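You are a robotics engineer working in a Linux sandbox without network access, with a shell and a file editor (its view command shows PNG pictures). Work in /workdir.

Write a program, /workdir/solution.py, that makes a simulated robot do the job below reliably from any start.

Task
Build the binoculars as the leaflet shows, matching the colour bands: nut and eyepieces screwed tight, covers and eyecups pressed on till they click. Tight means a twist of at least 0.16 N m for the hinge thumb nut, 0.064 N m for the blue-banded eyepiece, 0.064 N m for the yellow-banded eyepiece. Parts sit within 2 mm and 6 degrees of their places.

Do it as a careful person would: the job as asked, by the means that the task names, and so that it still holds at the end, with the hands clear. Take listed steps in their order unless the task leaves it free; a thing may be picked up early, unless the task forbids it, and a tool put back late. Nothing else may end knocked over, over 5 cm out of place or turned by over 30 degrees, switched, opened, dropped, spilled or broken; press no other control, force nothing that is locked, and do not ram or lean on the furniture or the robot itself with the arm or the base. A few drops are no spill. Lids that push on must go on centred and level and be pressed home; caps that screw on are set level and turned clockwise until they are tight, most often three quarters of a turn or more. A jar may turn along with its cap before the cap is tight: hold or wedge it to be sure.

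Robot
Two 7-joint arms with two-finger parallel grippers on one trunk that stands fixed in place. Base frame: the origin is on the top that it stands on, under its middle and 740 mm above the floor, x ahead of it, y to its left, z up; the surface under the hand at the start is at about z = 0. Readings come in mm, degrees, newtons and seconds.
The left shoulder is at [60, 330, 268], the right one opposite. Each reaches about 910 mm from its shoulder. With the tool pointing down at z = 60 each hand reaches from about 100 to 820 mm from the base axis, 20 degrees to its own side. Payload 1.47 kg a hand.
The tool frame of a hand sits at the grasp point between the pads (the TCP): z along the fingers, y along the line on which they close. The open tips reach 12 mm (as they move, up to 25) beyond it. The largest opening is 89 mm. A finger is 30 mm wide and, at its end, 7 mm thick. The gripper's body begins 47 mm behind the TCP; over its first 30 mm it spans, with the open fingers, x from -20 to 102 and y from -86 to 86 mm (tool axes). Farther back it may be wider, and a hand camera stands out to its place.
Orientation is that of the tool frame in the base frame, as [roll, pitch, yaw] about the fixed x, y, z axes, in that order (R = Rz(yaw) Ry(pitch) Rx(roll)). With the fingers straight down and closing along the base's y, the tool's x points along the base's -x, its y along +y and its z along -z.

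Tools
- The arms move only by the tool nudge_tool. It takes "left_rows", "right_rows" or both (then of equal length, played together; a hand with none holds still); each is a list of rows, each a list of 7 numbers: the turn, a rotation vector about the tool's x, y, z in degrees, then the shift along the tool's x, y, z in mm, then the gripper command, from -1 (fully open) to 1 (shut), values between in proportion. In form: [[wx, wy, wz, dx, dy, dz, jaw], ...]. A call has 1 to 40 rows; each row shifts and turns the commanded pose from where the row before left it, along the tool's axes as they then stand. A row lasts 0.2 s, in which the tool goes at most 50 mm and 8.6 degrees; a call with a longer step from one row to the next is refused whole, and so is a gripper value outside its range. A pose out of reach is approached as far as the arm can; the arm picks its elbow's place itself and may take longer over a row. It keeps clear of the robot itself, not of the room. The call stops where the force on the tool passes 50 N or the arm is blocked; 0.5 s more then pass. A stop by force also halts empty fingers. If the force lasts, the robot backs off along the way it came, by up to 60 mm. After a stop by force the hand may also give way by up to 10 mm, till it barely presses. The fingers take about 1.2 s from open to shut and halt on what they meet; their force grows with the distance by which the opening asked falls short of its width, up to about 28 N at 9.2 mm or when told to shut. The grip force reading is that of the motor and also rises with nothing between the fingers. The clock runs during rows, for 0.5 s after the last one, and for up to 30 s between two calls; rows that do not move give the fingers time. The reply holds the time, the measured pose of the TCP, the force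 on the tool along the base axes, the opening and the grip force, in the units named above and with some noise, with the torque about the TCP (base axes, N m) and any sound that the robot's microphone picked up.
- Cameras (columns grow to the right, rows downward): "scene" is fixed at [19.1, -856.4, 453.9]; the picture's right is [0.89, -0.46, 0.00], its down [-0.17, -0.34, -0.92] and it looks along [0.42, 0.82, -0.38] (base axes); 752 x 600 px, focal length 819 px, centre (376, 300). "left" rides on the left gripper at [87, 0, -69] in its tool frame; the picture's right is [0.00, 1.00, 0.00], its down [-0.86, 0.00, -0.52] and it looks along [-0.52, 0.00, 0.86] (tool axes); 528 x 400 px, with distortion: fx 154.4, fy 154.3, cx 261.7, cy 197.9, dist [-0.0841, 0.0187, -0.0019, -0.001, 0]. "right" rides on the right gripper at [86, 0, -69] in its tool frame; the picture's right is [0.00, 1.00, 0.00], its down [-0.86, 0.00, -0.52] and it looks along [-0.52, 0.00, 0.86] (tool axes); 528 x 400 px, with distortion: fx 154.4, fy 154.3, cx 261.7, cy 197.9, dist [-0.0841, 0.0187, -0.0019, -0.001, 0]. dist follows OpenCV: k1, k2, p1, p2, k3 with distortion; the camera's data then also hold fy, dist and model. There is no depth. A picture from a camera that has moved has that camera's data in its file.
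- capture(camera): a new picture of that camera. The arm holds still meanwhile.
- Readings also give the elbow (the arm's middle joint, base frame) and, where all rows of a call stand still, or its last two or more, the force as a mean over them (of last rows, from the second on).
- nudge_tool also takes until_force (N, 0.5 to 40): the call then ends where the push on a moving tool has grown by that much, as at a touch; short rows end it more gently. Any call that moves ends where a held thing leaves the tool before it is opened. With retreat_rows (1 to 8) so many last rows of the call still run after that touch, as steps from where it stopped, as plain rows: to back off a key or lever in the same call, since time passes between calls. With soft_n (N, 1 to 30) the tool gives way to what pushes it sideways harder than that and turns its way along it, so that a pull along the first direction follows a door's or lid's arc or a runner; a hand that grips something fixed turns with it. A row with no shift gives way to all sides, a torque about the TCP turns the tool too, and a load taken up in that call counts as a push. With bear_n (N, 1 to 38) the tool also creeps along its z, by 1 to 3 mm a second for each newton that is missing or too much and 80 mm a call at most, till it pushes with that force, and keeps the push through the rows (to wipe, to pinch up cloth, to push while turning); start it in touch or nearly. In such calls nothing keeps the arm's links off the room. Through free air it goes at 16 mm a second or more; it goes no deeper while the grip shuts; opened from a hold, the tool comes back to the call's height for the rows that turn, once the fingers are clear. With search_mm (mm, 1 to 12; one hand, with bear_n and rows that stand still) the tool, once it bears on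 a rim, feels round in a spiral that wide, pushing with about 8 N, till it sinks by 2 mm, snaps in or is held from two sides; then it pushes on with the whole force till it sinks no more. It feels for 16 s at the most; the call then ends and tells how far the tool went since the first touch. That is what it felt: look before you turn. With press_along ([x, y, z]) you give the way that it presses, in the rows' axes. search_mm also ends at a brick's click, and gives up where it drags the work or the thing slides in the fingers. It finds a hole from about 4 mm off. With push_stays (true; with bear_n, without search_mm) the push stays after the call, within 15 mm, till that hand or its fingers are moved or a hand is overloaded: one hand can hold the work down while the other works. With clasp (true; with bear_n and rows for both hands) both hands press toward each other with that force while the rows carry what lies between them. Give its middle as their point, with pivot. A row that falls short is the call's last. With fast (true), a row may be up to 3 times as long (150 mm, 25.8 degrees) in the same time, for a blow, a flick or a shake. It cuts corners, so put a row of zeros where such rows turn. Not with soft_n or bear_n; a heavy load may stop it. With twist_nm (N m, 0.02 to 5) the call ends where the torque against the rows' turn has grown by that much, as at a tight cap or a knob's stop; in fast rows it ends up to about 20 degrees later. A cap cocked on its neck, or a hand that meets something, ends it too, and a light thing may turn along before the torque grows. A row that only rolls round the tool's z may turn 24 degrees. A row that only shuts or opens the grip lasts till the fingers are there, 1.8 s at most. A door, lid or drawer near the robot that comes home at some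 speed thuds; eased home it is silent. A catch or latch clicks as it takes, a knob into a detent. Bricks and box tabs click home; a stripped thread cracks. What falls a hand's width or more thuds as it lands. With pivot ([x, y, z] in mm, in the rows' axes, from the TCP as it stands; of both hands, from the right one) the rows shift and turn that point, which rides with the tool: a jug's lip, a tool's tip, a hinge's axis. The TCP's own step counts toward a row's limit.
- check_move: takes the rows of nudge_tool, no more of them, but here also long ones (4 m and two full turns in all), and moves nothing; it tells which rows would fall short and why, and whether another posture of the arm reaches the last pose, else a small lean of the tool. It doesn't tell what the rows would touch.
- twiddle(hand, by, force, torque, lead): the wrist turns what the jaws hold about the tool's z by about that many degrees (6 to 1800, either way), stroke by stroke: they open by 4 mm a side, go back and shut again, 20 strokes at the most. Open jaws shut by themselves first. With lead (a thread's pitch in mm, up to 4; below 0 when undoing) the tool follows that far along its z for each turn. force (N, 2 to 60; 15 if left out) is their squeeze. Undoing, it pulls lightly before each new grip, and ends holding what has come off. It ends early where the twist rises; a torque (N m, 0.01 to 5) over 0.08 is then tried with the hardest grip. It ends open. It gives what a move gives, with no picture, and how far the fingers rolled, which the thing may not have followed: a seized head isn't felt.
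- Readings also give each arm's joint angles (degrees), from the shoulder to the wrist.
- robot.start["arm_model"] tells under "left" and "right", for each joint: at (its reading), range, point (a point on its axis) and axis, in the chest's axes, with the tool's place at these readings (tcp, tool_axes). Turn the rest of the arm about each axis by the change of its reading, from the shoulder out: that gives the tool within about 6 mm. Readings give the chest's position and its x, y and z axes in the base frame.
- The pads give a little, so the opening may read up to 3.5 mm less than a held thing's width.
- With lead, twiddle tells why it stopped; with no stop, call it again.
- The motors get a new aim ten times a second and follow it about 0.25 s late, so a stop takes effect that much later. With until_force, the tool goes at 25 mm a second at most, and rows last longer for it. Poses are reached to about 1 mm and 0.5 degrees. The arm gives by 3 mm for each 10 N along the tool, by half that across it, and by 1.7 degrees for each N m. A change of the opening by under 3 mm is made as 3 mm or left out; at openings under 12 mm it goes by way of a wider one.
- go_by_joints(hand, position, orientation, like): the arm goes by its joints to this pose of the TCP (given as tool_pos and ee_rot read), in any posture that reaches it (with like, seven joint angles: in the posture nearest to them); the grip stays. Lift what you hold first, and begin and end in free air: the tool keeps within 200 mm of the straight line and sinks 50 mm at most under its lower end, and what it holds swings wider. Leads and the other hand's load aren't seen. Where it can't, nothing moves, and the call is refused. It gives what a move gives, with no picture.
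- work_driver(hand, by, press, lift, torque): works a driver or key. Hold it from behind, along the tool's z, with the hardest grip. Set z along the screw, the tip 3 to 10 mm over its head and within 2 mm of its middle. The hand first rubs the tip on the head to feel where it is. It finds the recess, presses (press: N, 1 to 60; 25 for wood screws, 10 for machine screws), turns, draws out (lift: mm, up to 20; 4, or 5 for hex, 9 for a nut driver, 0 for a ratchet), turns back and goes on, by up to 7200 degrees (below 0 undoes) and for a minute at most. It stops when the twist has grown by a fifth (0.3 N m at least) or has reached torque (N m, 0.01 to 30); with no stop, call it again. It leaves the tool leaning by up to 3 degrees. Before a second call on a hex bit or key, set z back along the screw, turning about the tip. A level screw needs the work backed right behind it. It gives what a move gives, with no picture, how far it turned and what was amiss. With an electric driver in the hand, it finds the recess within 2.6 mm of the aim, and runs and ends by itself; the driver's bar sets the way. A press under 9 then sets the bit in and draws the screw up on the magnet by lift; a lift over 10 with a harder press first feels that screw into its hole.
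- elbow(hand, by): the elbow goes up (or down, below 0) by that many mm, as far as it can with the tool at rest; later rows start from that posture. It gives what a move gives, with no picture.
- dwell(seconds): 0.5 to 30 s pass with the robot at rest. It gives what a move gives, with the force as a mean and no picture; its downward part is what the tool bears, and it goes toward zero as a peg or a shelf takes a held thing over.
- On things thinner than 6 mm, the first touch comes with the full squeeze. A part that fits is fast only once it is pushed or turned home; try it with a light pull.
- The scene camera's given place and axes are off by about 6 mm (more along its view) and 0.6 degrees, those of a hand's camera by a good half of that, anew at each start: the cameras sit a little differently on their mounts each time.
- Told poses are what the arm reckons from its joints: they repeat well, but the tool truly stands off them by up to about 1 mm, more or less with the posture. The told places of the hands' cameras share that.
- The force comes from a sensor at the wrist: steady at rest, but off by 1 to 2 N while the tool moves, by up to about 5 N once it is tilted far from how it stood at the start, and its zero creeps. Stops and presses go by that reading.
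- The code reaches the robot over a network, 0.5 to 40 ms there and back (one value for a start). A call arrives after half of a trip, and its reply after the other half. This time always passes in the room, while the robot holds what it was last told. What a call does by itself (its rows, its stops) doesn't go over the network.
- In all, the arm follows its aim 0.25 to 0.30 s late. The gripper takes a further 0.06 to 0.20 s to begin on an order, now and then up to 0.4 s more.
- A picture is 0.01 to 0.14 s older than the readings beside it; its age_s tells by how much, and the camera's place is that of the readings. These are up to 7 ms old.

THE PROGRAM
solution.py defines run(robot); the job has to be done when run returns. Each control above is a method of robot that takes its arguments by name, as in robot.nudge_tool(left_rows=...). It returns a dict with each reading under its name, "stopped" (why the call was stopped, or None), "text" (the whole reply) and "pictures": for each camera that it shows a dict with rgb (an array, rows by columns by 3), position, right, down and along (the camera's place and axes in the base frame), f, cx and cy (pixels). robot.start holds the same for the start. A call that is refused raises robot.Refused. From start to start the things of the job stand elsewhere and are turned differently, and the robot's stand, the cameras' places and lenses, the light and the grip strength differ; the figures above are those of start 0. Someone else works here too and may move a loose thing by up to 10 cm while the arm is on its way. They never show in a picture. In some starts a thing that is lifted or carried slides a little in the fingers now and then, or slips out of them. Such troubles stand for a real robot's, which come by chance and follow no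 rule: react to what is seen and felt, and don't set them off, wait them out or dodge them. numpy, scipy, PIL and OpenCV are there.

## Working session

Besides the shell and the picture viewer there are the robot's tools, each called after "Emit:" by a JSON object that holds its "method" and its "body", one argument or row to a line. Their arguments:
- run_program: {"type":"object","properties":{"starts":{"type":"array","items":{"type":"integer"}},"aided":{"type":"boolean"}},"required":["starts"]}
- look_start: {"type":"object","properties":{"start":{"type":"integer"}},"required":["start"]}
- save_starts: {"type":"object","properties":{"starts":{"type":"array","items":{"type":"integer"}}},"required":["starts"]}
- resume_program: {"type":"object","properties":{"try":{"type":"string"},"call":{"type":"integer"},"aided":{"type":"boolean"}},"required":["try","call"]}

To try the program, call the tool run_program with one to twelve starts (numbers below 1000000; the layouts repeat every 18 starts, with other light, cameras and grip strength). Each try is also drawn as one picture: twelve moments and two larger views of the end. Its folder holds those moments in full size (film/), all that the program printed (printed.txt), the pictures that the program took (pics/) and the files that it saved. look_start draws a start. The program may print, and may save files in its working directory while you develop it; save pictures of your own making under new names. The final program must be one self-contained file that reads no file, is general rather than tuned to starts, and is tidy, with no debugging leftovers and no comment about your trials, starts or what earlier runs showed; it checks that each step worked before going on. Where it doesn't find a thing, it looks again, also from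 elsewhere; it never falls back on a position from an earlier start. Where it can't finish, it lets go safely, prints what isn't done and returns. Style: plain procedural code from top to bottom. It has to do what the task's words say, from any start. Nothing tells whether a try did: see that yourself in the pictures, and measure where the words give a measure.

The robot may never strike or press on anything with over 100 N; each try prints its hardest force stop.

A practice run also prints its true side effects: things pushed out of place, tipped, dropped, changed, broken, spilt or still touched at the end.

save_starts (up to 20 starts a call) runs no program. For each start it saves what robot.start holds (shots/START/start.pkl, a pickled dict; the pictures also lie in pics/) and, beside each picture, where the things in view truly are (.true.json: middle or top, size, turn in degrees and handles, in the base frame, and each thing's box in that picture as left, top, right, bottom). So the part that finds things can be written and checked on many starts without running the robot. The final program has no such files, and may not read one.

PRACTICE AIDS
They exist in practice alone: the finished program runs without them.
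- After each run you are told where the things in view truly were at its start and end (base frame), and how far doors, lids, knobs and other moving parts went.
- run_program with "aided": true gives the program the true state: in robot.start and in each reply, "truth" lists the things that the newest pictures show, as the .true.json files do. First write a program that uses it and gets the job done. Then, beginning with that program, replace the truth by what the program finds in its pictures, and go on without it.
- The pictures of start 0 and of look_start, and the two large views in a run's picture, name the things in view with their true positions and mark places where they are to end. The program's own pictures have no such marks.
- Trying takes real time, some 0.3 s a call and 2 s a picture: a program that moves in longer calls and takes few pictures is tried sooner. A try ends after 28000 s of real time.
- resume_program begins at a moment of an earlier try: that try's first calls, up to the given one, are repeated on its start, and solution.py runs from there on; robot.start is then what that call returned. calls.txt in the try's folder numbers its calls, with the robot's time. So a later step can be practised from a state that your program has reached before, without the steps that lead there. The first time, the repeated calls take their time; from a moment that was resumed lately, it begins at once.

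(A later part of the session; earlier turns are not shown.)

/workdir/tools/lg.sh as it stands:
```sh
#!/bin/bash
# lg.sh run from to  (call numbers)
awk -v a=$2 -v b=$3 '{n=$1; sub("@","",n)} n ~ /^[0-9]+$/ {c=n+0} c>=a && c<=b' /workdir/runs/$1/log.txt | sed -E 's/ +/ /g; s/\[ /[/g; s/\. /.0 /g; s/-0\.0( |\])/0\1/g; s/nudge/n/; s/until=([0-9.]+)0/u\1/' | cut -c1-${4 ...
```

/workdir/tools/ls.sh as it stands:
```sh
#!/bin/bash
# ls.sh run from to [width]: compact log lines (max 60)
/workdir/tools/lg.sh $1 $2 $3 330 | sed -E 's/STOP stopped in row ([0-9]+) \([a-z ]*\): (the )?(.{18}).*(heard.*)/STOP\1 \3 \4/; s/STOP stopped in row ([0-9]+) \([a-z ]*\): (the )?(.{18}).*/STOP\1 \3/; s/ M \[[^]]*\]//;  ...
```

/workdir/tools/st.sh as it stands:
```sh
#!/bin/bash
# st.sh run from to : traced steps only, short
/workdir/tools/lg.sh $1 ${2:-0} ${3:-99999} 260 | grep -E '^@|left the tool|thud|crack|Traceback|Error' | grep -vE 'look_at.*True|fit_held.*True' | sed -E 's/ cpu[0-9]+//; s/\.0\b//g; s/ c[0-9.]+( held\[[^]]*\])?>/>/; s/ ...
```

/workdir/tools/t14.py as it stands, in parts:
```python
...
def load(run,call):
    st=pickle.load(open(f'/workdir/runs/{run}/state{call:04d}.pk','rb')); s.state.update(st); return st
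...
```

Emit:
{"method": "run_program", "body": {
  "starts": [309,310,326,327,329,332,339,342,343,345,349,357],
  "aided": true
}}

```text
start 309: the program ran to its end; ended at 2000 s after 1079 calls; force stops 0; side effects: none; picture: runs/039_start309/film.png
truly, at the start (base frame, mm): hinge collar middle [278.0, 322.0, 7.0], turned -72.0 degrees; red hinge ring middle [255.0, -103.0, 5.0], turned -45.0 degrees; mounted prism middle [306.0, 200.0, 10.0], turned 52.0 degrees; bare prism middle [243.0, -25.0, 10.0], turned -73.0 degrees; dioptre ring middle [417.0, 47.0, 5.0], turned 89.0 degrees; mounted prism middle [411.0, -133.0, 10.0], turned -16.0 degrees; bare prism middle [369.0, 175.0, 10.0], turned -106.0 degrees; dioptre ring middle [312.0, -75.0, 5.0], turned 164.0 degrees; hinge thumb nut middle [444.0, 195.0, 7.0], turned -5.0 degrees; blue-banded prism cover middle [440.0, 297.0, 29.0], turned 29.0 degrees; blue-banded eyepiece middle [174.0, 345.0, 12.0], turned -127.0 degrees; rubber eyecup middle [332.0, 294.0, 9.0], turned 22.0 degrees; yellow-banded prism cover middle [317.0, -307.0, 29.0], turned -47.0 degrees; yellow-banded eyepiece middle [176.0, 20.0, 12.0], turned -174.0 degrees; rubber eyecup middle [420.0, -239.0, 9.0], turned -68.0 degrees; binocular body middle [316.0, 50.0, 57.0], turned -90.0 degrees
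truly, at the end (base frame, mm): dioptre ring middle [305.0, 87.0, 134.0], turned 149.0 degrees; dioptre ring middle [304.0, 14.0, 134.0], turned 45.0 degrees; blue-banded prism cover middle [316.0, 96.0, 94.0], turned -90.0 degrees; blue-banded eyepiece middle [305.0, 86.0, 128.0], turned -179.0 degrees; rubber eyecup middle [305.0, 14.0, 149.0], turned 82.0 degrees; yellow-banded prism cover middle [316.0, 4.0, 94.0], turned -90.0 degrees; yellow-banded eyepiece middle [305.0, 14.0, 128.0], turned 159.0 degrees; rubber eyecup middle [305.0, 86.0, 149.0], turned -8.0 degrees; ribbed grip ring middle [355.0, -890.0, 13.0], turned -90.0 degrees
The binoculars are built.

start 310: the program ran to its end; ended at 1692 s after 892 calls; force stops 0; side effects: none; picture: runs/039_start310/film.png
truly, at the start (base frame, mm): hinge collar middle [217.0, -200.0, 7.0], turned 4.0 degrees; red hinge ring middle [405.0, -108.0, 5.0], turned -47.0 degrees; mounted prism middle [463.0, -37.0, 10.0], turned 5.0 degrees; bare prism middle [234.0, 309.0, 10.0], turned 17.0 degrees; dioptre ring middle [161.0, 273.0, 5.0], turned -77.0 degrees; mounted prism middle [149.0, -93.0, 10.0], turned -170.0 degrees; bare prism middle [503.0, -353.0, 10.0], turned 169.0 degrees; dioptre ring middle [238.0, -11.0, 5.0], turned 16.0 degrees; hinge thumb nut middle [234.0, -271.0, 7.0], turned -14.0 degrees; blue-banded prism cover middle [125.0, 93.0, 29.0], turned -156.0 degrees; blue-banded eyepiece middle [386.0, -187.0, 12.0], turned 15.0 degrees; rubber eyecup middle [224.0, 97.0, 9.0], turned 158.0 degrees; yellow-banded prism cover middle [412.0, -277.0, 29.0], turned 27.0 degrees; yellow-banded eyepiece middle [359.0, 121.0, 12.0], turned 90.0 degrees; rubber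 eyecup middle [327.0, -230.0, 9.0], turned -19.0 degrees; binocular body middle [316.0, -50.0, 57.0], turned -90.0 degrees
truly, at the end (base frame, mm): red hinge ring middle [316.0, -50.0, 91.0], turned -124.0 degrees; dioptre ring middle [305.0, -15.0, 134.0], turned -18.0 degrees; dioptre ring middle [306.0, -86.0, 134.0], turned -135.0 degrees; hinge thumb nut middle [316.0, -50.0, 103.0], turned 43.0 degrees; blue-banded prism cover middle [316.0, -4.0, 94.0], turned -90.0 degrees; blue-banded eyepiece middle [305.0, -14.0, 127.0], turned -74.0 degrees; rubber eyecup middle [305.0, -14.0, 149.0], turned -157.0 degrees; yellow-banded prism cover middle [316.0, -96.0, 94.0], turned -90.0 degrees; yellow-banded eyepiece middle [305.0, -86.0, 128.0], turned -126.0 degrees; rubber eyecup middle [305.0, -86.0, 149.0], turned 13.0 degrees; ribbed grip ring middle [355.0, -990.0, 13.0], turned -90.0 degrees
The binoculars are built.

start 326: the program ran to its end; ended at 1869 s after 998 calls; force stops 0; side effects: none; picture: runs/039_start326/film.png
truly, at the start (base frame, mm): hinge collar middle [498.0, 239.0, 7.0], turned 168.0 degrees; red hinge ring middle [434.0, -379.0, 5.0], turned -117.0 degrees; mounted prism middle [332.0, 194.0, 10.0], turned 56.0 degrees; bare prism middle [237.0, -65.0, 10.0], turned -145.0 degrees; dioptre ring middle [305.0, 93.0, 5.0], turned 4.0 degrees; mounted prism middle [217.0, -2.0, 10.0], turned -24.0 degrees; bare prism middle [453.0, -58.0, 10.0], turned -60.0 degrees; dioptre ring middle [308.0, -206.0, 5.0], turned 115.0 degrees; hinge thumb nut middle [374.0, -193.0, 7.0], turned -8.0 degrees; blue-banded prism cover middle [405.0, 63.0, 29.0], turned -146.0 degrees; blue-banded eyepiece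 middle [352.0, 285.0, 12.0], turned 83.0 degrees; rubber eyecup middle [199.0, 180.0, 9.0], turned -148.0 degrees; yellow-banded prism cover middle [223.0, -202.0, 29.0], turned -123.0 degrees; yellow-banded eyepiece middle [415.0, -149.0, 12.0], turned -6.0 degrees; rubber eyecup middle [265.0, -417.0, 9.0], turned -82.0 degrees; binocular leaflet middle [608.0, -139.0, 133.0], turned -85.0 degrees
truly, at the end (base frame, mm): dioptre ring middle [305.0, -86.0, 134.0], turned 64.0 degrees; dioptre ring middle [305.0, -15.0, 134.0], turned -109.0 degrees; blue-banded prism cover middle [316.0, -4.0, 94.0], turned -90.0 degrees; blue-banded eyepiece middle [305.0, -14.0, 127.0], turned 157.0 degrees; rubber eyecup middle [305.0, -14.0, 149.0], turned -15.0 degrees; yellow-banded prism cover middle [316.0, -96.0, 94.0], turned -91.0 degrees; yellow-banded eyepiece middle [305.0, -86.0, 128.0], turned -60.0 degrees; rubber eyecup middle [305.0, -86.0, 149.0], turned 166.0 degrees; ribbed grip ring middle [355.0, -990.0, 13.0], turned -90.0 degrees
The binoculars are built.

start 327: the program ran to its end; ended at 2150 s after 1086 calls; force stops 0; side effects: none; picture: runs/039_start327/film.png
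truly, at the start (base frame, mm): hinge collar middle [278.0, 322.0, 7.0], turned -72.0 degrees; red hinge ring middle [255.0, -103.0, 5.0], turned -45.0 degrees; mounted prism middle [306.0, 200.0, 10.0], turned 52.0 degrees; bare prism middle [243.0, -25.0, 10.0], turned -73.0 degrees; dioptre ring middle [417.0, 47.0, 5.0], turned 89.0 degrees; mounted prism middle [411.0, -133.0, 10.0], turned -16.0 degrees; bare prism middle [369.0, 175.0, 10.0], turned -106.0 degrees; dioptre ring middle [312.0, -75.0, 5.0], turned 164.0 degrees; hinge thumb nut middle [444.0, 195.0, 7.0], turned -5.0 degrees; blue-banded prism cover middle [440.0, 297.0, 29.0], turned 29.0 degrees; blue-banded eyepiece middle [174.0, 345.0, 12.0], turned -127.0 degrees; rubber eyecup middle [332.0, 294.0, 9.0], turned 22.0 degrees; yellow-banded prism cover middle [317.0, -307.0, 29.0], turned -47.0 degrees; yellow-banded eyepiece middle [176.0, 20.0, 12.0], turned -174.0 degrees; rubber eyecup middle [420.0, -239.0, 9.0], turned -68.0 degrees; binocular body middle [316.0, 50.0, 57.0], turned -90.0 degrees
truly, at the end (base frame, mm): red hinge ring middle [316.0, 50.0, 91.0], turned 75.0 degrees; dioptre ring middle [304.0, 86.0, 134.0], turned 134.0 degrees; dioptre ring middle [304.0, 14.0, 134.0], turned 103.0 degrees; hinge thumb nut middle [316.0, 50.0, 103.0], turned 43.0 degrees; blue-banded prism cover middle [316.0, 96.0, 94.0], turned -90.0 degrees; blue-banded eyepiece middle [305.0, 86.0, 127.0], turned -174.0 degrees; rubber eyecup middle [305.0, 14.0, 149.0], turned 75.0 degrees; yellow-banded prism cover middle [316.0, 4.0, 94.0], turned -90.0 degrees; yellow-banded eyepiece middle [305.0, 14.0, 128.0], turned 158.0 degrees; rubber eyecup middle [305.0, 86.0, 149.0], turned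 -11.0 degrees; ribbed grip ring middle [355.0, -890.0, 13.0], turned -90.0 degrees
The binoculars are built.

start 329: the program ran to its end; ended at 1578 s after 889 calls; force stops 0; side effects: none; picture: runs/039_start329/film.png
truly, at the start (base frame, mm): hinge collar middle [463.0, -106.0, 7.0], turned 105.0 degrees; red hinge ring middle [375.0, -472.0, 5.0], turned -104.0 degrees; mounted prism middle [523.0, 179.0, 10.0], turned -175.0 degrees; bare prism middle [461.0, -31.0, 10.0], turned 21.0 degrees; dioptre ring middle [408.0, 86.0, 5.0], turned -161.0 degrees; mounted prism middle [280.0, -288.0, 10.0], turned -170.0 degrees; bare prism middle [218.0, -143.0, 10.0], turned -13.0 degrees; dioptre ring middle [320.0, -418.0, 5.0], turned -72.0 degrees; hinge thumb nut middle [478.0, -191.0, 7.0], turned 28.0 degrees; blue-banded prism cover middle [299.0, 189.0, 29.0], turned -14.0 degrees; blue-banded eyepiece middle [407.0, -160.0, 12.0], turned -32.0 degrees; rubber eyecup middle [225.0, 23.0, 9.0], turned -92.0 degrees; yellow-banded prism cover middle [231.0, -428.0, 29.0], turned -141.0 degrees; yellow-banded eyepiece middle [454.0, 23.0, 12.0], turned 100.0 degrees; rubber eyecup middle [387.0, -363.0, 9.0], turned 30.0 degrees; rework bin middle [660.0, -530.0, 38.0], turned -90.0 degrees
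truly, at the end (base frame, mm): red hinge ring middle [316.0, -100.0, 91.0], turned -19.0 degrees; dioptre ring middle [305.0, -64.0, 134.0], turned 91.0 degrees; dioptre ring middle [305.0, -136.0, 134.0], turned 152.0 degrees; hinge thumb nut middle [316.0, -100.0, 103.0], turned -66.0 degrees; blue-banded prism cover middle [317.0, -54.0, 94.0], turned -90.0 degrees; blue-banded eyepiece middle [305.0, -64.0, 127.0], turned 89.0 degrees; rubber eyecup middle [305.0, -64.0, 149.0], turned -92.0 degrees; yellow-banded prism cover middle [316.0, -146.0, 94.0], turned -90.0 degrees; yellow-banded eyepiece middle [305.0, -136.0, 128.0], turned 92.0 degrees; rubber eyecup middle [305.0, -136.0, 149.0], turned 30.0 degrees
The binoculars are built.

start 332: the program ran to its end; ended at 2058 s after 1029 calls; force stops 0; side effects: lens swabs was pushed out of place; picture: runs/039_start332/film.png
truly, at the start (base frame, mm): hinge collar middle [241.0, 367.0, 7.0], turned 144.0 degrees; red hinge ring middle [228.0, -17.0, 5.0], turned -30.0 degrees; mounted prism middle [113.0, 17.0, 10.0], turned 27.0 degrees; bare prism middle [121.0, 166.0, 10.0], turned -69.0 degrees; dioptre ring middle [310.0, 278.0, 5.0], turned -80.0 degrees; mounted prism middle [304.0, 106.0, 10.0], turned 13.0 degrees; bare prism middle [351.0, 197.0, 10.0], turned -46.0 degrees; dioptre ring middle [335.0, -171.0, 5.0], turned -19.0 degrees; hinge thumb nut middle [282.0, -240.0, 7.0], turned -151.0 degrees; blue-banded prism cover middle [206.0, 471.0, 29.0], turned 151.0 degrees; blue-banded eyepiece middle [284.0, 12.0, 12.0], turned -74.0 degrees; rubber eyecup middle [120.0, 81.0, 9.0], turned -80.0 degrees; yellow-banded prism cover middle [138.0, -167.0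, 29.0], turned -15.0 degrees; yellow-banded eyepiece middle [292.0, -82.0, 12.0], turned 119.0 degrees; rubber eyecup middle [258.0, -177.0, 9.0], turned -108.0 degrees; binocular leaflet middle [506.0, 33.0, 133.0], turned -93.0 degrees
truly, at the end (base frame, mm): red hinge ring middle [216.0, 99.0, 91.0], turned 38.0 degrees; mounted prism middle [216.0, 64.0, 73.0], turned -179.0 degrees; dioptre ring middle [310.0, 278.0, 5.0], turned -80.0 degrees; mounted prism middle [215.0, 135.0, 73.0], turned 1.0 degrees; dioptre ring middle [335.0, -171.0, 5.0], turned -19.0 degrees; hinge thumb nut middle [216.0, 100.0, 103.0], turned -137.0 degrees; blue-banded prism cover middle [215.0, 146.0, 94.0], turned -89.0 degrees; rubber eyecup middle [120.0, 81.0, 9.0], turned -80.0 degrees; yellow-banded prism cover middle [217.0, 54.0, 94.0], turned -90.0 degrees; rubber eyecup middle [258.0, -177.0, 9.0], turned -108.0 degrees; ribbed grip ring middle [255.0, -840.0, 13.0], turned -90.0 degrees; sealed lens paper pack middle [560.0, -720.0, 23.0], turned -85.0 degrees; sealed swab pack middle [573.0, 662.0, 25.0], turned -112.0 degrees
Not done: blue eyepiece not fitted, yellow eyepiece not fitted, dioptre ring not fitted, dioptre ring not fitted, eyecup not fitted, eyecup not fitted

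start 339: the program ran to its end; ended at 1981 s after 1004 calls; force stops 0; side effects: none; picture: runs/039_start339/film.png
truly, at the start (base frame, mm): hinge collar middle [240.0, 219.0, 7.0], turned -105.0 degrees; red hinge ring middle [120.0, 154.0, 5.0], turned 21.0 degrees; mounted prism middle [190.0, 62.0, 10.0], turned -37.0 degrees; bare prism middle [339.0, 93.0, 10.0], turned 34.0 degrees; dioptre ring middle [115.0, 254.0, 5.0], turned -51.0 degrees; mounted prism middle [103.0, -8.0, 10.0], turned -49.0 degrees; bare prism middle [298.0, -111.0, 10.0], turned 10.0 degrees; dioptre ring middle [379.0, -179.0, 5.0], turned 86.0 degrees; hinge thumb nut middle [163.0, -70.0, 7.0], turned 126.0 degrees; blue-banded prism cover middle [334.0, 382.0, 29.0], turned -68.0 degrees; blue-banded eyepiece middle [179.0, -14.0, 12.0], turned -36.0 degrees; rubber eyecup middle [343.0, 186.0, 9.0], turned 142.0 degrees; yellow-banded prism cover middle [376.0, -26.0, 29.0], turned 37.0 degrees; yellow-banded eyepiece middle [309.0, -175.0, 12.0], turned -31.0 degrees; rubber eyecup middle [410.0, 86.0, 9.0], turned -149.0 degrees; binocular body middle [266.0, 50.0, 57.0], turned -90.0 degrees
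truly, at the end (base frame, mm): red hinge ring middle [266.0, 50.0, 91.0], turned 95.0 degrees; dioptre ring middle [113.0, 255.0, 5.0], turned -51.0 degrees; dioptre ring middle [255.0, 86.0, 134.0], turned 131.0 degrees; hinge thumb nut middle [265.0, 50.0, 103.0], turned 156.0 degrees; blue-banded prism cover middle [265.0, 96.0, 94.0], turned -90.0 degrees; blue-banded eyepiece middle [254.0, 86.0, 128.0], turned -52.0 degrees; rubber eyecup middle [343.0, 186.0, 9.0], turned 142.0 degrees; yellow-banded prism cover middle [265.0, 4.0, 94.0], turned -90.0 degrees; yellow-banded eyepiece middle [254.0, 14.0, 128.0], turned 157.0 degrees; rubber eyecup middle [410.0, 86.0, 9.0], turned -149.0 degrees; ribbed grip ring middle [305.0, -890.0, 13.0], turned -90.0 degrees; sealed lens paper pack middle [610.0, -770.0, 23.0], turned -85.0 degrees
Not done: dioptre ring not fitted, eyecup not fitted, eyecup not fitted

start 342: the program ran to its end; ended at 1339 s after 733 calls; force stops 0; side effects: none; picture: runs/039_start342/film.png
truly, at the start (base frame, mm): hinge collar middle [410.0, 177.0, 7.0], turned 132.0 degrees; red hinge ring middle [388.0, -234.0, 5.0], turned -170.0 degrees; mounted prism middle [215.0, 195.0, 10.0], turned -47.0 degrees; bare prism middle [333.0, 180.0, 10.0], turned -53.0 degrees; dioptre ring middle [255.0, 339.0, 5.0], turned 156.0 degrees; mounted prism middle [393.0, -154.0, 10.0], turned 120.0 degrees; bare prism middle [404.0, -423.0, 10.0], turned -170.0 degrees; dioptre ring middle [410.0, -327.0, 5.0], turned -97.0 degrees; hinge thumb nut middle [112.0, -84.0, 7.0], turned -93.0 degrees; blue-banded prism cover middle [407.0, 16.0, 29.0], turned -116.0 degrees; blue-banded eyepiece middle [334.0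, -171.0, 12.0], turned 135.0 degrees; rubber eyecup middle [108.0, 204.0, 9.0], turned -23.0 degrees; yellow-banded prism cover middle [277.0, -363.0, 29.0], turned 39.0 degrees; yellow-banded eyepiece middle [182.0, -222.0, 12.0], turned -157.0 degrees; rubber eyecup middle [429.0, -89.0, 9.0], turned 156.0 degrees; binocular leaflet middle [610.0, -23.0, 133.0], turned -92.0 degrees
truly, at the end (base frame, mm): red hinge ring middle [316.0, -50.0, 91.0], turned 160.0 degrees; dioptre ring middle [305.0, -86.0, 134.0], turned 36.0 degrees; dioptre ring middle [305.0, -14.0, 134.0], turned -8.0 degrees; hinge thumb nut middle [316.0, -50.0, 103.0], turned -54.0 degrees; blue-banded prism cover middle [316.0, -4.0, 94.0], turned -90.0 degrees; blue-banded eyepiece middle [305.0, -14.0, 128.0], turned -91.0 degrees; rubber eyecup middle [305.0, -86.0, 149.0], turned -99.0 degrees; yellow-banded prism cover middle [316.0, -96.0, 94.0], turned -90.0 degrees; yellow-banded eyepiece middle [305.0, -86.0, 128.0], turned -100.0 degrees; rubber eyecup middle [305.0, -14.0, 149.0], turned -161.0 degrees; ribbed grip ring middle [355.0, -990.0, 13.0], turned -90.0 degrees
The binoculars are built.

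start 343: the program ran to its end; ended at 1614 s after 862 calls; force stops 0; side effects: none; picture: runs/039_start343/film.png
truly, at the start (base frame, mm): hinge collar middle [411.0, 106.0, 7.0], turned -173.0 degrees; red hinge ring middle [243.0, -137.0, 5.0], turned -106.0 degrees; mounted prism middle [230.0, 337.0, 10.0], turned 45.0 degrees; bare prism middle [339.0, 224.0, 10.0], turned 158.0 degrees; dioptre ring middle [451.0, 231.0, 5.0], turned 139.0 degrees; mounted prism middle [169.0, 34.0, 10.0], turned -142.0 degrees; bare prism middle [488.0, -193.0, 10.0], turned -122.0 degrees; dioptre ring middle [182.0, -310.0, 5.0], turned 130.0 degrees; hinge thumb nut middle [297.0, -174.0, 7.0], turned 153.0 degrees; blue-banded prism cover middle [449.0, 393.0, 29.0], turned 72.0 degrees; blue-banded eyepiece middle [232.0, 123.0, 12.0], turned 79.0 degrees; rubber eyecup middle [405.0, -119.0, 9.0], turned -32.0 degrees; yellow-banded prism cover middle [365.0, -356.0, 29.0], turned 43.0 degrees; yellow-banded eyepiece middle [174.0, -132.0, 12.0], turned -62.0 degrees; rubber eyecup middle [397.0, -37.0, 9.0], turned 160.0 degrees; binocular body middle [316.0, 0.0, 57.0], turned -90.0 degrees
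truly, at the end (base frame, mm): red hinge ring middle [316.0, 0.0, 91.0], turned 147.0 degrees; dioptre ring middle [305.0, 36.0, 134.0], turned 19.0 degrees; dioptre ring middle [305.0, -36.0, 134.0], turned 39.0 degrees; hinge thumb nut middle [315.0, 0.0, 103.0], turned 94.0 degrees; blue-banded prism cover middle [315.0, 46.0, 94.0], turned -90.0 degrees; blue-banded eyepiece middle [304.0, 36.0, 128.0], turned -99.0 degrees; rubber eyecup middle [304.0, 36.0, 149.0], turned 57.0 degrees; yellow-banded prism cover middle [315.0, -46.0, 94.0], turned -90.0 degrees; yellow-banded eyepiece middle [304.0, -36.0, 128.0], turned -35.0 degrees; rubber eyecup middle [304.0, -36.0, 149.0], turned 14.0 degrees; ribbed grip ring middle [355.0, -940.0, 13.0], turned -90.0 degrees
The binoculars are built.

start 345: the program ran to its end; ended at 1770 s after 958 calls; force stops 0; side effects: none; picture: runs/039_start345/film.png
truly, at the start (base frame, mm): hinge collar middle [278.0, 322.0, 7.0], turned -72.0 degrees; red hinge ring middle [255.0, -103.0, 5.0], turned -45.0 degrees; mounted prism middle [306.0, 200.0, 10.0], turned 52.0 degrees; bare prism middle [243.0, -25.0, 10.0], turned -73.0 degrees; dioptre ring middle [417.0, 47.0, 5.0], turned 89.0 degrees; mounted prism middle [411.0, -132.0, 10.0], turned -16.0 degrees; bare prism middle [369.0, 175.0, 10.0], turned -105.0 degrees; dioptre ring middle [313.0, -75.0, 5.0], turned 164.0 degrees; hinge thumb nut middle [444.0, 196.0, 7.0], turned -5.0 degrees; blue-banded prism cover middle [440.0, 297.0, 29.0], turned 29.0 degrees; blue-banded eyepiece middle [174.0, 345.0, 12.0], turned -127.0 degrees; rubber eyecup middle [332.0, 294.0, 9.0], turned 22.0 degrees; yellow-banded prism cover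 middle [317.0, -307.0, 29.0], turned -47.0 degrees; yellow-banded eyepiece middle [176.0, 20.0, 12.0], turned -174.0 degrees; rubber eyecup middle [420.0, -239.0, 9.0], turned -68.0 degrees; binocular body middle [316.0, 50.0, 57.0], turned -90.0 degrees
truly, at the end (base frame, mm): red hinge ring middle [315.0, 50.0, 91.0], turned 149.0 degrees; dioptre ring middle [305.0, 86.0, 134.0], turned -45.0 degrees; dioptre ring middle [305.0, 14.0, 134.0], turned -133.0 degrees; hinge thumb nut middle [315.0, 50.0, 103.0], turned 47.0 degrees; blue-banded prism cover middle [315.0, 96.0, 94.0], turned -90.0 degrees; blue-banded eyepiece middle [304.0, 86.0, 128.0], turned 178.0 degrees; rubber eyecup middle [305.0, 14.0, 149.0], turned 76.0 degrees; yellow-banded prism cover middle [316.0, 4.0, 94.0], turned -90.0 degrees; yellow-banded eyepiece middle [305.0, 14.0, 128.0], turned 163.0 degrees; rubber eyecup middle [304.0, 86.0, 149.0], turned -127.0 degrees; ribbed grip ring middle [355.0, -890.0, 13.0], turned -90.0 degrees
The binoculars are built.

start 349: the program ran to its end; ended at 1223 s after 529 calls; force stops 0; side effects: none; picture: runs/039_start349/film.png
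truly, at the start (base frame, mm): hinge collar middle [505.0, 273.0, 7.0], turned 122.0 degrees; red hinge ring middle [270.0, -156.0, 5.0], turned -97.0 degrees; mounted prism middle [283.0, 15.0, 10.0], turned 0.0 degrees; bare prism middle [96.0, 28.0, 10.0], turned 149.0 degrees; dioptre ring middle [282.0, 244.0, 5.0], turned 157.0 degrees; mounted prism middle [394.0, -344.0, 10.0], turned -176.0 degrees; bare prism middle [33.0, -168.0, 10.0], turned -109.0 degrees; dioptre ring middle [345.0, -150.0, 5.0], turned 83.0 degrees; hinge thumb nut middle [321.0, 139.0, 7.0], turned -63.0 degrees; blue-banded prism cover middle [201.0, 356.0, 29.0], turned -108.0 degrees; blue-banded eyepiece middle [163.0, 233.0, 12.0], turned 54.0 degrees; rubber eyecup middle [133.0, 159.0, 9.0], turned 153.0 degrees; yellow-banded prism cover middle [339.0, -242.0, 29.0], turned 108.0 degrees; yellow-banded eyepiece middle [119.0, -188.0, 12.0], turned -93.0 degrees; rubber eyecup middle [284.0, -339.0, 9.0], turned 41.0 degrees; binocular leaflet middle [520.0, -66.0, 133.0], turned -96.0 degrees
truly, at the end (base frame, mm): red hinge ring middle [216.0, 0.0, 91.0], turned 7.0 degrees; mounted prism middle [289.0, 10.0, 11.0], turned -87.0 degrees; bare prism middle [96.0, 28.0, 10.0], turned 149.0 degrees; dioptre ring middle [282.0, 244.0, 5.0], turned 157.0 degrees; mounted prism middle [215.0, 35.0, 73.0], turned 180.0 degrees; bare prism middle [33.0, -168.0, 10.0], turned -109.0 degrees; dioptre ring middle [345.0, -150.0, 5.0], turned 83.0 degrees; hinge thumb nut middle [216.0, 0.0, 103.0], turned 99.0 degrees; blue-banded prism cover middle [201.0, 356.0, 29.0], turned -108.0 degrees; blue-banded eyepiece middle [163.0, 233.0, 12.0], turned 54.0 degrees; rubber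 eyecup middle [133.0, 159.0, 9.0], turned 153.0 degrees; yellow-banded prism cover middle [339.0, -242.0, 29.0], turned 108.0 degrees; yellow-banded eyepiece middle [119.0, -188.0, 12.0], turned -93.0 degrees; rubber eyecup middle [284.0, -339.0, 9.0], turned 41.0 degrees; ribbed grip ring middle [255.0, -940.0, 13.0], turned -90.0 degrees; sealed lens paper pack middle [560.0, -820.0, 23.0], turned -85.0 degrees
Not done: mounted prism not fitted, bare prism not fitted, bare prism not fitted, blue cover not fitted, yellow cover not fitted, blue eyepiece not fitted, yellow eyepiece not fitted, dioptre ring not fitted, dioptre ring not fitted, eyecup not fitted, eyecup not fitted

start 357: the program ran to its end; ended at 1958 s after 977 calls; force stops 0; side effects: none; picture: runs/039_start357/film.png
truly, at the start (base frame, mm): hinge collar middle [240.0, 219.0, 7.0], turned -105.0 degrees; red hinge ring middle [120.0, 154.0, 5.0], turned 21.0 degrees; mounted prism middle [190.0, 62.0, 10.0], turned -37.0 degrees; bare prism middle [339.0, 93.0, 10.0], turned 34.0 degrees; dioptre ring middle [115.0, 254.0, 5.0], turned -51.0 degrees; mounted prism middle [103.0, -8.0, 10.0], turned -49.0 degrees; bare prism middle [298.0, -111.0, 10.0], turned 10.0 degrees; dioptre ring middle [379.0, -179.0, 5.0], turned 86.0 degrees; hinge thumb nut middle [163.0, -70.0, 7.0], turned 126.0 degrees; blue-banded prism cover middle [334.0, 382.0, 29.0], turned -68.0 degrees; blue-banded eyepiece middle [179.0, -14.0, 12.0], turned -36.0 degrees; rubber eyecup middle [343.0, 186.0, 9.0], turned 142.0 degrees; yellow-banded prism cover middle [376.0, -26.0, 29.0], turned 37.0 degrees; yellow-banded eyepiece middle [309.0, -175.0, 12.0], turned -31.0 degrees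; rubber eyecup middle [410.0, 86.0, 9.0], turned -149.0 degrees; binocular leaflet middle [577.0, 111.0, 133.0], turned -84.0 degrees
truly, at the end (base frame, mm): hinge collar middle [221.0, -141.0, 9.0], turned -70.0 degrees; red hinge ring middle [120.0, 154.0, 5.0], turned 21.0 degrees; mounted prism middle [190.0, 62.0, 10.0], turned -37.0 degrees; bare prism middle [339.0, 93.0, 10.0], turned 34.0 degrees; dioptre ring middle [115.0, 254.0, 5.0], turned -51.0 degrees; mounted prism middle [103.0, -8.0, 10.0], turned -49.0 degrees; bare prism middle [298.0, -111.0, 10.0], turned 10.0 degrees; dioptre ring middle [379.0, -179.0, 5.0], turned 86.0 degrees; hinge thumb nut middle [163.0, -70.0, 7.0], turned 126.0 degrees; blue-banded prism cover middle [334.0, 382.0, 29.0], turned -68.0 degrees; blue-banded eyepiece middle [179.0, -14.0, 12.0], turned -36.0 degrees; rubber eyecup middle [343.0, 186.0, 9.0], turned 142.0 degrees; yellow-banded prism cover middle [376.0, -26.0, 29.0], turned 37.0 degrees; yellow-banded eyepiece middle [309.0, -175.0, 12.0], turned -31.0 degrees; rubber eyecup middle [410.0, 86.0, 9.0], turned -149.0 degrees; ribbed grip ring middle [305.0, -890.0, 13.0], turned -90.0 degrees
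Not done: collar not fitted, red ring not fitted, nut not fitted, mounted prism not fitted, mounted prism not fitted, bare prism not fitted, bare prism not fitted, blue cover not fitted, yellow cover not fitted, blue eyepiece not fitted, yellow eyepiece not fitted, dioptre ring not fitted, dioptre ring not fitted, eyecup not fitted, eyecup not fitted
```

```bash
cd /workdir; tools/st.sh 039_start357 40 140 150 | head -8; tools/ls.sh 039_start357 62 72 170 14; echo; grep -n "do_step" runs/039_start349/log.txt | cut -c1-80 | tail -2; tools/st.sh 039_start349 160 300 150 | head -14
```

```text
@48 95s calibrate left [14] -> True
@60 127s calibrate right [14] -> True
@60 127s take_stock [14] -> None
@60 127s get_bearings -> True
@61 127s choose <right seat collar [239.7 219 ] 0 spec[0 0 0 1.5 0 ]>
@71 172s take -> True
 74 175s r n17 [247.4 187.7 91.3] [16.8 0.3 0.4] STOP stopped in row 5 (right hand): the held thing left the tool; the comma
@74 175s fit_held -> False
 62 159s r n1 [350.6 75.3 146.1] [-180 -0.3 0 ] F [-0.6 -0.2 0 ] gap 30.4 
 63 165s r n27 [239.8 219.3 99 ] [0 -0.1 0 ] F [-0.3 -0.3 0.1] gap 30.4 q [65 29 8 100 -5 52 75] 
 truth look_at hinge collar [240, 219, 7] -105 0 in tool [0.4 0.3 92 ]
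@64 165s look_at -> True
 looked <collar [239.3 219.3] 0 fit0.98 sup0.62>
 65 166s r n3 [239.4 219.4 87.6] [0 -0.1 0 ] F [-0.6 -0.5 0 ] gap 30.4 
 66 168s r n4 u4 [239.2 219.7 57.4] [0 -0.1 -0.1] F [-0.3 0.1 0.3] gap 30.4 
 truth take hinge collar [240, 219, 7] -105 0 in tool [0.9 0.6 50.4]
 measured <collar [239.2 219.4] 0 fit0.98 sup0.61>
 68 169s r n4 u4 [239 219.6 45.2] [0 -0.1 -0.1] F [-0.9 0.2 0.3] gap 30.4 
 69 171s r n7 u4 [238.7 219.2 25.8] [0 -0.1 -0.1] F [-0.3 -0.3 0.2] gap 30.4 
 70 172s r n1 [238.7 219.4 26 ] [0 -0.1 -0.1] F [-0.4 -0.1 0.2] gap 17.2 
 truth seat_in_hand hinge collar [240, 219, 7] -105 0 in tool [1.3 0.4 19 ]
@71 172s take <right seat collar [239.2 219.4] 0 spec[0 0 0 1.5 0 ] c0.4 held[0.5 0 26 ]> -> True

255:@230 485s do_step mounted prism [-1.2 35.8 63. ] 89 -> True cpu1
545:@525 1188s do_step mounted prism [ -1.2 -35.8  63. ] 89 -> False cpu182
@192 421s screw_tight -> True
@200 432s touch_top right nut [0 0 103.3] -> 0.20
@200 432s push right [0 0 103.3] 40 0 -> None
@201 434s press_home right nut [0 0 103.3] 0 -> 0.20
@201 434s do_step nut [0 0 103.3] 105 -> True
@205 444s choose <right seat mounted prism [393.5 -344.2] 4 spec[90 0 0 10.5 -6 ]>
@215 458s take -> True
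@221 473s feel_in -> True
@229 484s touch_top right mounted prism [-1.2 35.8 63 ] -> 0.11
@229 484s push right [-1.2 35.8 63 ] 40 0 -> None
@230 485s press_home right mounted prism [-1.2 35.8 63 ] 0 -> 0.11
@230 485s do_step mounted prism [-1.2 35.8 63 ] 89 -> True
@237 498s choose <left move mounted prism [283.8 15.1] 1 spec[0 0 0 10 0.]>
@247 515s take -> True
```

```bash
cd /workdir; n=$(grep "do_step yellow cover" runs/039_start332/log.txt | cut -d' ' -f1 | tr -d @); tools/st.sh 039_start332 $n 1100 150 | head -12; echo; n=$(grep "do_step dioptre" runs/039_start339/log.txt | head -1| cut -d' ' -f1 | tr -d @); tools/st.sh 039_start339 $n 1100 150 | head -20
```

```text
@647 1184s press_home left yellow cover [0 -46 59.2] 2 -> -1.59
@647 1184s do_step yellow cover [0 -46 59.2] 104 -> True
@647 1184s choose None
@649 1188s get_clear left -> None
@683 1251s take_stock [14] -> None
@687 1269s choose <left seat blue eyepiece [260 -177.7] 0 spec[0 0 0 22 0]>
@697 1287s take -> False
@699 1294s get_clear left -> None
@734 1367s take_stock [14] -> None
@738 1384s choose <left seat blue eyepiece [259.6 -171.9] 0 spec[180 0 0 22 0]>
@745 1404s choose <left seat blue eyepiece [249.1 -182.3] 0 spec[30 0 0 22 0]>
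@751 1422s choose <left seat blue eyepiece [262.2 -177.7] 0 spec[180 0 0 22 0]>

@651 1202s press_home right dioptre ring [-11 36 129.] 2 -> 0.20
@651 1202s do_step dioptre ring [-11 36 129.] 146 -> True
@654 1202s choose <right shove dioptre ring [114.7 253.3] 0 spec[270 -30 28 2 45]>
@661 1222s shove <right shove dioptre ring [124.6 262.4] 0 spec[270 -30 28 2 45]> -> False
@665 1232s get_clear right -> None
@701 1300s take_stock [14] -> None
@708 1321s choose <right move dioptre ring [117.7 258.2] 0 spec[300 -30 0 1.5 7 ]>
@711 1333s look_at -> False
@715 1341s get_clear right -> None
@749 1407s take_stock [14] -> None
@753 1424s choose <right shove dioptre ring [117.8 257.6] 0 spec[90 -30 0 2 225]>
@756 1437s look_at -> False
@760 1446s get_clear right -> None
@794 1510s take_stock [14] -> None
@799 1527s choose <right move dioptre ring [118.1 258 ] 0 spec[300 -30 0 1.5 7 ]>
@802 1539s look_at -> False
@806 1547s get_clear right -> None
@840 1612s take_stock [14] -> None
@846 1631s choose <right shove dioptre ring [117.5 258.5] 0 spec[90 -30 -15 2 225]>
@854 1651s shove <right shove dioptre ring [109.4 250.3] 0 spec[90 -30 -15 2 225]> -> False
```

```bash
cd /workdir; tools/ls.sh 039_start349 246 262 170 22; echo; tools/ls.sh 039_start339 654 662 170 12;  tools/ls.sh 039_start339 709 712 170 5; echo; tools/ls.sh 039_start332 647 650 200 6; grep -n "eyepiece" runs/039_start332/log.txt | head -12 | cut -c1-130
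```

```text
 246 515s l n1 [282.3 16.2 35.1] [-2 0.1 -0.2] F [0 0.1 0.7] gap 22 
 truth seat_in_hand mounted prism [284, 16, 10] -2 0 in tool [1.7 0.1 25.1]
@247 515s take <left move mounted prism [283 16.1] -2 spec[0 0 0 10 0.] c2.3 held[0.7 -0.1 35.5]> -> True
 249 516s l n3 [282.2 16.4 49.7] [-2 0.1 -0.1] F [0.5 -0.3 0.1] gap 22 
 250 519s l n11 [339 40.1 97.6] [-46 -0.2 -0.1] F [0.1 -0.3 0 ] gap 22 q [-24 -1 70 141 2 39 -1] 
 251 522s l n13 u4 [338 40.2 47 ] [-46 -0.1 -0.1] F [0.2 0.2 0.3] gap 22 
 252 525s l n20 u2.5 [338.2 40.2 36.4] [-46 -0.1 -0.1] F [-0.2 0.1 0.9] gap 22 STOP13 force on the tool 
 truth let_go mounted prism [339, 40, 10] -46 0 in tool [0.7 -0.5 26.4]
 254 526s l n1 [338.1 40.2 36.4] [-45.9 -0.1 -0.1] F [0.2 0 0.3] gap 34 
 255 528s l n5 [339.2 40.9 91.8] [-46 -0.1 -0.1] F [-0.1 0.2 0.2] gap 34 
@255 528s put_down [-1.2 -35.8 63 ] -> True
@256 528s choose_grip mounted prism [-1.2 -35.8 63 ] [0] -> <left seat mounted prism [340 40.] -46 spec[90 0 0 10.5 -6 ] c0.3>
 257 529s l n1 [338.3 40.4 91.6] [-46 -0.2 -0.1] F [0.2 0.2 0.4] gap 54 
 258 533s l n16 [340 39.9 105.2] [44.1 0.1 0 ] F [0.5 -0.2 0.4] gap 54 q [-14 -3 61 141 3 41 88] 
 truth look_at mounted prism [339, 40, 10] -46 0 in tool [-0.8 -0.8 95.2]
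@259 533s look_at -> True
 looked <mounted prism [338.7 40.4] -45 fit0.92 sup0.65>
 260 534s l n3 [333.9 36.4 85.6] [44.5 0.1 0.1] F [0.3 -0.1 0.2] gap 54 
 261 536s l n3 u4 [334.8 35.6 61.5] [44.5 0.1 0 ] F [0.1 0.1 0.4] gap 54 
 truth take mounted prism [339, 40, 10] -46 0 in tool [6 -0.2 51.5]
 measured <mounted prism [338.9 40.3] -46 fit0.92 sup0.65>

@654 1202s choose_grip dioptre ring [-11 -36 129.] [0] -> <right shove dioptre ring [114.7 253.3] 0 spec[270 -30 28 2 45] c4.6>
 655 1206s r n1 [254.9 85.6 207.9] [90.2 0.1 0.1] F [0.6 0.3 0.7] gap 0 
 656 1213s r n32 [113.2 208 91.6] [-45.3 -30.1 27.9] F [0.5 0.4 0.4] gap 0 q [44 26 50 139 43 -25 90] 
 truth look_at dioptre ring [115, 254, 5] -51 0 in tool [16.2 12.7 95.9]
@657 1213s look_at -> True
 looked <dioptre ring [114.7 252.5] 0 fit0.81 sup0.58>
 658 1215s r n3 [93.7 216.7 91.6] [-45.4 -30.2 27.9] F [0.7 0.3 0.5] gap 0 
 659 1219s r n16 u4 [94.6 217.4 30.8] [-44.9 -30 28.2] F [0.7 0.2 0.3] gap 0 
 660 1221s r n30 u5 [107.2 228.5 31.1] [-44.9 -30 28.2] F [0.7 0.5 0.6] gap 0 STOP6 force on the tool 
 661 1222s r n4 [104.4 226.1 64.8] [-44.9 -29.9 28.2] F [0.7 0.5 0.3] gap 0 
@661 1222s shove <right shove dioptre ring [124.6 262.4] 0 spec[270 -30 28 2 45] c4.6> -> False
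 SHORT right row 2 (row 2: the arm would meet the other arm; short by 17 mm and 4 degrees; no clear posture reaches the last pose from here; it does with the tool turned 
 709 1323s r n1 [294.8 -737.2 320.1] [-60.2 0 0.2] F [0.4 0.3 0.4] gap 46 
 710 1332s r n40 [252.3 215.2 142.3] [-60.1 -27.1 -0.3] F [0.5 0.3 0.6] gap 46 q [16 28 53 116 2 31 121] 
 711 1333s r n7 [114 257.2 107.5] [-60.3 -29.8 -0.5] F [0.4 0.3 0.7] gap 46 
@711 1333s look_at -> False
 looked <dioptre ring [117.7 258.2] 0 fit0.86 sup0.65>

 647 1184s l n4 [215.5 54 177.5] [-41.3 0 0.2] F [-0.6 0.5 -0.4] gap 44.9 
@647 1184s press_home left yellow cover [0 -46 59.2] 2 -> -1.59
@647 1184s fit_held [0 -46 59.2] 104 -> True
@647 1184s do_step yellow cover [0 -46 59.2] 104 -> True
@647 1184s choose_grip blue eyepiece [-11 36 123.] [0] -> None
 649 1188s l n10 u8 [215.6 54 270.7] [-41.2 0 0.2] F [-0.9 0.6 -0.3] gap 44.9 
48:   <blue eyepiece [285.1  12.5] 105 fit0.95 sup0.68 p90 r270> 
55:   <yellow eyepiece [292.8 -82. ] 298 fit0.93 sup0.71 p90 r270> 
652:   <blue eyepiece [ 492.  -302.1] 440 fit0.62 sup0.35 p90 r270> 
733:@647 1184s choose_grip blue eyepiece [-11.  36. 123.] [0] -> None cpu0
758:   <blue eyepiece [ 260.  -177.7] 0 fit0.79 sup0.53> 
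760:   <yellow eyepiece [ 516.3 -180.2] 250 fit0.59 sup0.43 p90 r0> 
764:@687 1269s choose_grip blue eyepiece [-11.  36. 123.] [0] -> <left seat blue eyepiece [ 260.  -177.7] 0 spec[ 0  0  0 22  0] c
768:@690 1279s look_at <left seat blue eyepiece [ 264.5 -181.3] 0 spec[ 0  0  0 22  0] c0.8> -> True cpu0
769:     looked <blue eyepiece [ 264.5 -181.3] 0 fit0.79 sup0.59>
773:     measured <blue eyepiece [ 267.1 -180.8] 0 fit0.79 sup0.50>
778:@697 1287s take <left seat blue eyepiece [ 267.1 -180.8] 0 spec[ 0  0  0 22  0] c0.8> -> False cpu0
804:   <blue eyepiece [ 259.6 -171.9] 0 fit0.81 sup0.40> 
```

```bash
cd /workdir; sed -n 40,660p runs/039_start332/log.txt | grep -E "^@" | grep -E "choose|shove|put_down|take <|take_stock|fit_held|get_clear" | sed -E 's/ cpu[0-9]+//; s/\.0\b//g; s/choose_grip.*-> /choose /; s/(take|put_down|fit_held) <[^>]*>.*->/\1 ->/' | cut -c1-120 | tail -22; echo; tools/ls.sh 039_start349 262 275 170 22
```

```text
@359 636s take -> True
@374 665s fit_held -> True
@377 673s choose <right seat bare prism [350.4 197.8] 134 spec[0 0 0 7 0] c0.4>
@388 695s take -> True
@406 721s fit_held -> True
@412 732s choose <right move bare prism [121.2 166.1] 109 spec[180.    0.    0.    1.5  -7. ] c3.1>
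@422 753s take -> True
@430 769s put_down -> True
@437 781s choose <left seat bare prism [ 360. -300.] -174 spec[180   0   0   7   0] c0.5>
@448 804s take -> True
@469 837s fit_held -> True
@473 846s choose <left turn blue cover [205.7 471.5] 129 spec[  0 -30   0  13  -3] c1.3>
@483 862s take -> True
@492 884s put_down -> True
@500 892s get_clear left -> None
@503 898s choose <right seat blue cover [ 360. -300.] -155 spec[90  0  0 21  0] c0.6>
@513 914s take -> True
@535 954s fit_held -> True
@540 966s choose <left turn yellow cover [ 138.5 -166.7] 323 spec[  0 -30   0  13  -3] c0.4>
@545 982s get_clear left -> None
@581 1048s take_stock [14] -> None
@588 1074s choose <left turn yellow cover [ 137.8 -166.7] 324 spec[  0 -30   0  13  -3] c0.4>

 263 537s l n3 u4 [334.3 35.7 49.7] [44.6 0.1 0 ] F [0.4 0.2 0.5] gap 54 
 264 539s l n6 u4 [334.4 35.8 34.2] [44.6 0.1 0 ] F [0.4 -0.2 0.6] gap 54 
 265 541s l n1 [334.5 35.7 34.3] [44.6 0.1 0 ] F [0.5 0 0.6] gap 42 
 truth seat_in_hand mounted prism [339, 40, 10] -46 0 in tool [6.2 0.1 24.3]
@266 541s take <left seat mounted prism [338.9 40.3] -46 spec[90 0 0 10.5 -6 ] c0.3 held[6.3 0 34.7]> -> True
 268 542s l n3 [334.5 36 48.3] [44.6 0.1 0 ] F [0.2 -0.1 0.1] gap 42 
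 269 545s l n23 [285.9 3.1 109.1] [-13.3 0.1 0.1] F [0.7 0.8 0.4] gap 17.6 q [-12 -8 68 142 10 42 34] STOP10 held thing left th
@269 545s fit_held [-1.2 -35.8 63 ] 89 -> False
 271 552s l n18 u8 [285.5 3.5 269.8] [-13.2 0.1 0.1] F [0.5 0.6 0.2] gap 0 
@271 552s get_clear left -> None
 272 554s l n1 [285.7 3.6 269.6] [-13.2 0.1 0.1] F [0.5 0.4 0.2] gap 88.4 
 273 559s l n23 [241.9 194.2 225.6] [-165.2 0.1 0.3] F [0.3 0.2 0.1] gap 88.4 q [29 -53 6 158 5 75 -134] 
 275 562s l n15 [271.4 536.8 225 ] [-120 -0.2 -0.1] F [0.1 0.3 -0.1] gap 88.4 q [-15 -39 -25 148 -17 69 -149] 
```

```bash
cd /workdir; tools/ls.sh 039_start332 540 545 170 8; tools/ls.sh 039_start332 588 612 150 24 | grep -v "truth\|looked\|measured"; sed -n 645,662p runs/039_start332/log.txt | cut -c1-100; python3 - <<'E'
import json,glob,pickle,numpy as np
last=None
for f in sorted(glob.glob('/workdir/runs/039_start332/view*.pkl')):
    v=pickle.load(open(f,'rb'))
    for t in v['truth'] or []:
        if 'swab' in t['name'] and t['centre']!=last: print(v['call'],t['name'],t['centre'],t['yaw']); last=t['centre']
E
```

```text
@540 966s choose_grip yellow cover [0 -46 59.2] [0] -> <left turn yellow cover [138.5 -166.7] 323 spec[0 -30 0 13 -3] c0.4>
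 541 967s l n1 [294.8 737 319.6] [59.9 0.3 0.1] F [-0.1 0.7 -0.2] gap 70 
 542 976s l n40 [140.2 -167.4 148 ] [-37.5 -29.8 -0.5] F [-0.4 1.4 -0.1] gap 70 q [34 42 52 90 -10 84 50] 
 truth look_at yellow-banded prism cover [138, -167, 29] -15 90 in tool [57.4 0.1 104.3]
@543 976s look_at -> False
 looked <yellow cover [124.3 -161.6] 533 fit0.94 sup0.00 p90 r0>
 545 982s l n14 u8 [140.4 -167.3 270 ] [-37.5 -0.1 -0.2] F [0.1 0.7 -0.1] gap 70 
@545 982s get_clear left -> None
@588 1074s choose_grip yellow cover [0 -46 59.2] [1] -> <left turn yellow cover [137.8 -166.7] 324 spec[0 -30 0 13 -3] c0.4>
 589 1076s l n1 [295.3 736.7 319.9] [60.1 0.1 0 ] F [-0.3 0.7 -0.2] gap 70 
 590 1085s l n40 [135.9 -165.9 144.2] [-36.4 -29.9 -0.2] F [-0.9 1.2 -0.4] gap 70 q [28 48 62 90 -18 85 57] 
@591 1085s look_at -> True
 592 1087s l n3 [136.2 -165.8 96.8] [-36.8 -30.2 -0.1] F [-0.6 1.4 0.6] gap 70 
 593 1088s l n1 u4 [136.8 -165.8 101.8] [-36.8 -30.2 -0.1] F [0 1.2 0.3] gap 70 
 595 1089s l n4 u4 [136.4 -165.1 88.8] [-36.3 -30.1 0 ] F [-1.5 2 1.4] gap 70 
 596 1093s l n17 u4 [136.6 -165.7 39.8] [-36.3 -30.1 0 ] F [-1.9 1.5 1.3] gap 70 
 597 1095s l n1 [137 -166 40.1] [-36.2 -29.8 0 ] F [-1.2 1.8 2.8] gap 59.2 
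@598 1095s take <left turn yellow cover [138.5 -166.8] 324 spec[0 -30 0 13 -3] c0.4 held[-24.4 0 27.5]> -> True
 600 1096s l n3 [137.5 -165.6 54 ] [-36.4 -29.9 -0.1] F [0.3 0.3 0.3] gap 59.2 
 601 1100s l n17 [271 -233.4 96.8] [-39.2 59.8 0.4] F [-1.1 -0.9 -0.7] gap 59.2 q [46 28 34 123 -121 48 137] 
 602 1104s l n13 u4 [270.2 -232.7 45.9] [-38.9 60.1 0.1] F [-0.7 -0.3 0 ] gap 59.2 
 603 1107s l n20 u2.5 [270.7 -232.8 34.7] [-38.9 60.2 0 ] F [-0.5 -0.4 1 ] gap 59.2 STOP15 force on the tool 
 605 1108s l n1 [270.7 -232.8 34.6] [-38.8 60.2 0 ] F [-0.6 -0.4 0.5] gap 70 
 606 1110s l n5 [270.7 -232.8 89.6] [-38.7 60.2 -0.1] F [-0.3 -0.7 -0.2] gap 70 
@606 1110s put_down [0 -46 59.2] -> True
 608 1119s l n40 [296.5 736.3 322.3] [60 -0.1 0.4] F [-0.2 0.7 -0.6] gap 70 q [5 -4 -62 103 -4 79 3] 
      578 1045s r nudge7 [195.6 -79.6 225.7] [-19.9  -0.1   0.1] F [ 0.  -1.  -1.1] M [0.16, 0.02, 0
      580 1048s r nudge10 [182.7  -1.5 226.6] [30.1  0.1 -0.1] F [-0.3 -0.6 -1.2] M [0.1, 0.0, 0.01]
@581 1048s take_stock [14] -> None cpu14

   <eyecup [119.7  81.4] 0 fit0.98 sup0.72> 
   <dioptre ring [310.5 278.1] 0 fit0.85 sup0.74> 
   <yellow cover [ 137.8 -166.7] 324 fit0.83 sup0.44 p90 r270> 
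   <blue eyepiece [ 492.  -302.1] 440 fit0.62 sup0.35 p90 r270> 
   <dioptre ring [401.  130.2] 0 fit0.57 sup0.15>
      583 1069s r nudge32 [ 295.9 -737.2  319.5] [-59.8  -0.2   0. ] F [ 0.1 -0.3 -1.3] M [0.06, 0.0
      584 1070s r go_by0 [ 294.9 -737.   320. ] [-60.1  -0.2   0. ] F [ 0.3 -0.4 -1.6] M [0.06, 0.07
      585 1072s l go_by0 [295.3 736.7 319.8] [60.1  0.1  0. ] F [-0.3  0.8 -0.2] M [-0.12, -0.03, 0.
      586 1073s l go_by0 [295.3 736.7 319.9] [60.1  0.1  0. ] F [-0.3  0.9 -0.2] M [-0.13, -0.04, 0.
      587 1074s l go_by0 [295.3 736.7 319.9] [60.1  0.1  0. ] F [-0.2  0.9 -0.2] M [-0.12, -0.03, 0.
@588 1074s choose_grip yellow cover [  0.  -46.   59.2] [1] -> <left turn yellow cover [ 137.8 -166.
      589 1076s l nudge1 [295.3 736.7 319.9] [60.1  0.1  0. ] F [-0.3  0.7 -0.2] M [-0.1, -0.05, 0.0
      590 1085s l nudge40 [ 135.9 -165.9  144.2] [-36.4 -29.9  -0.2] F [-0.9  1.2 -0.4] M [-0.12, -0
     truth look_at yellow-banded prism cover [138.0, -167.0, 29.0] -16.0 90 in tool [59.5 -0.7 98.7]
29 sealed swab pack [565.0, 500.0, 25.0] -82.0
506 sealed swab pack [573.0, 662.0, 25.0] -112.0
```

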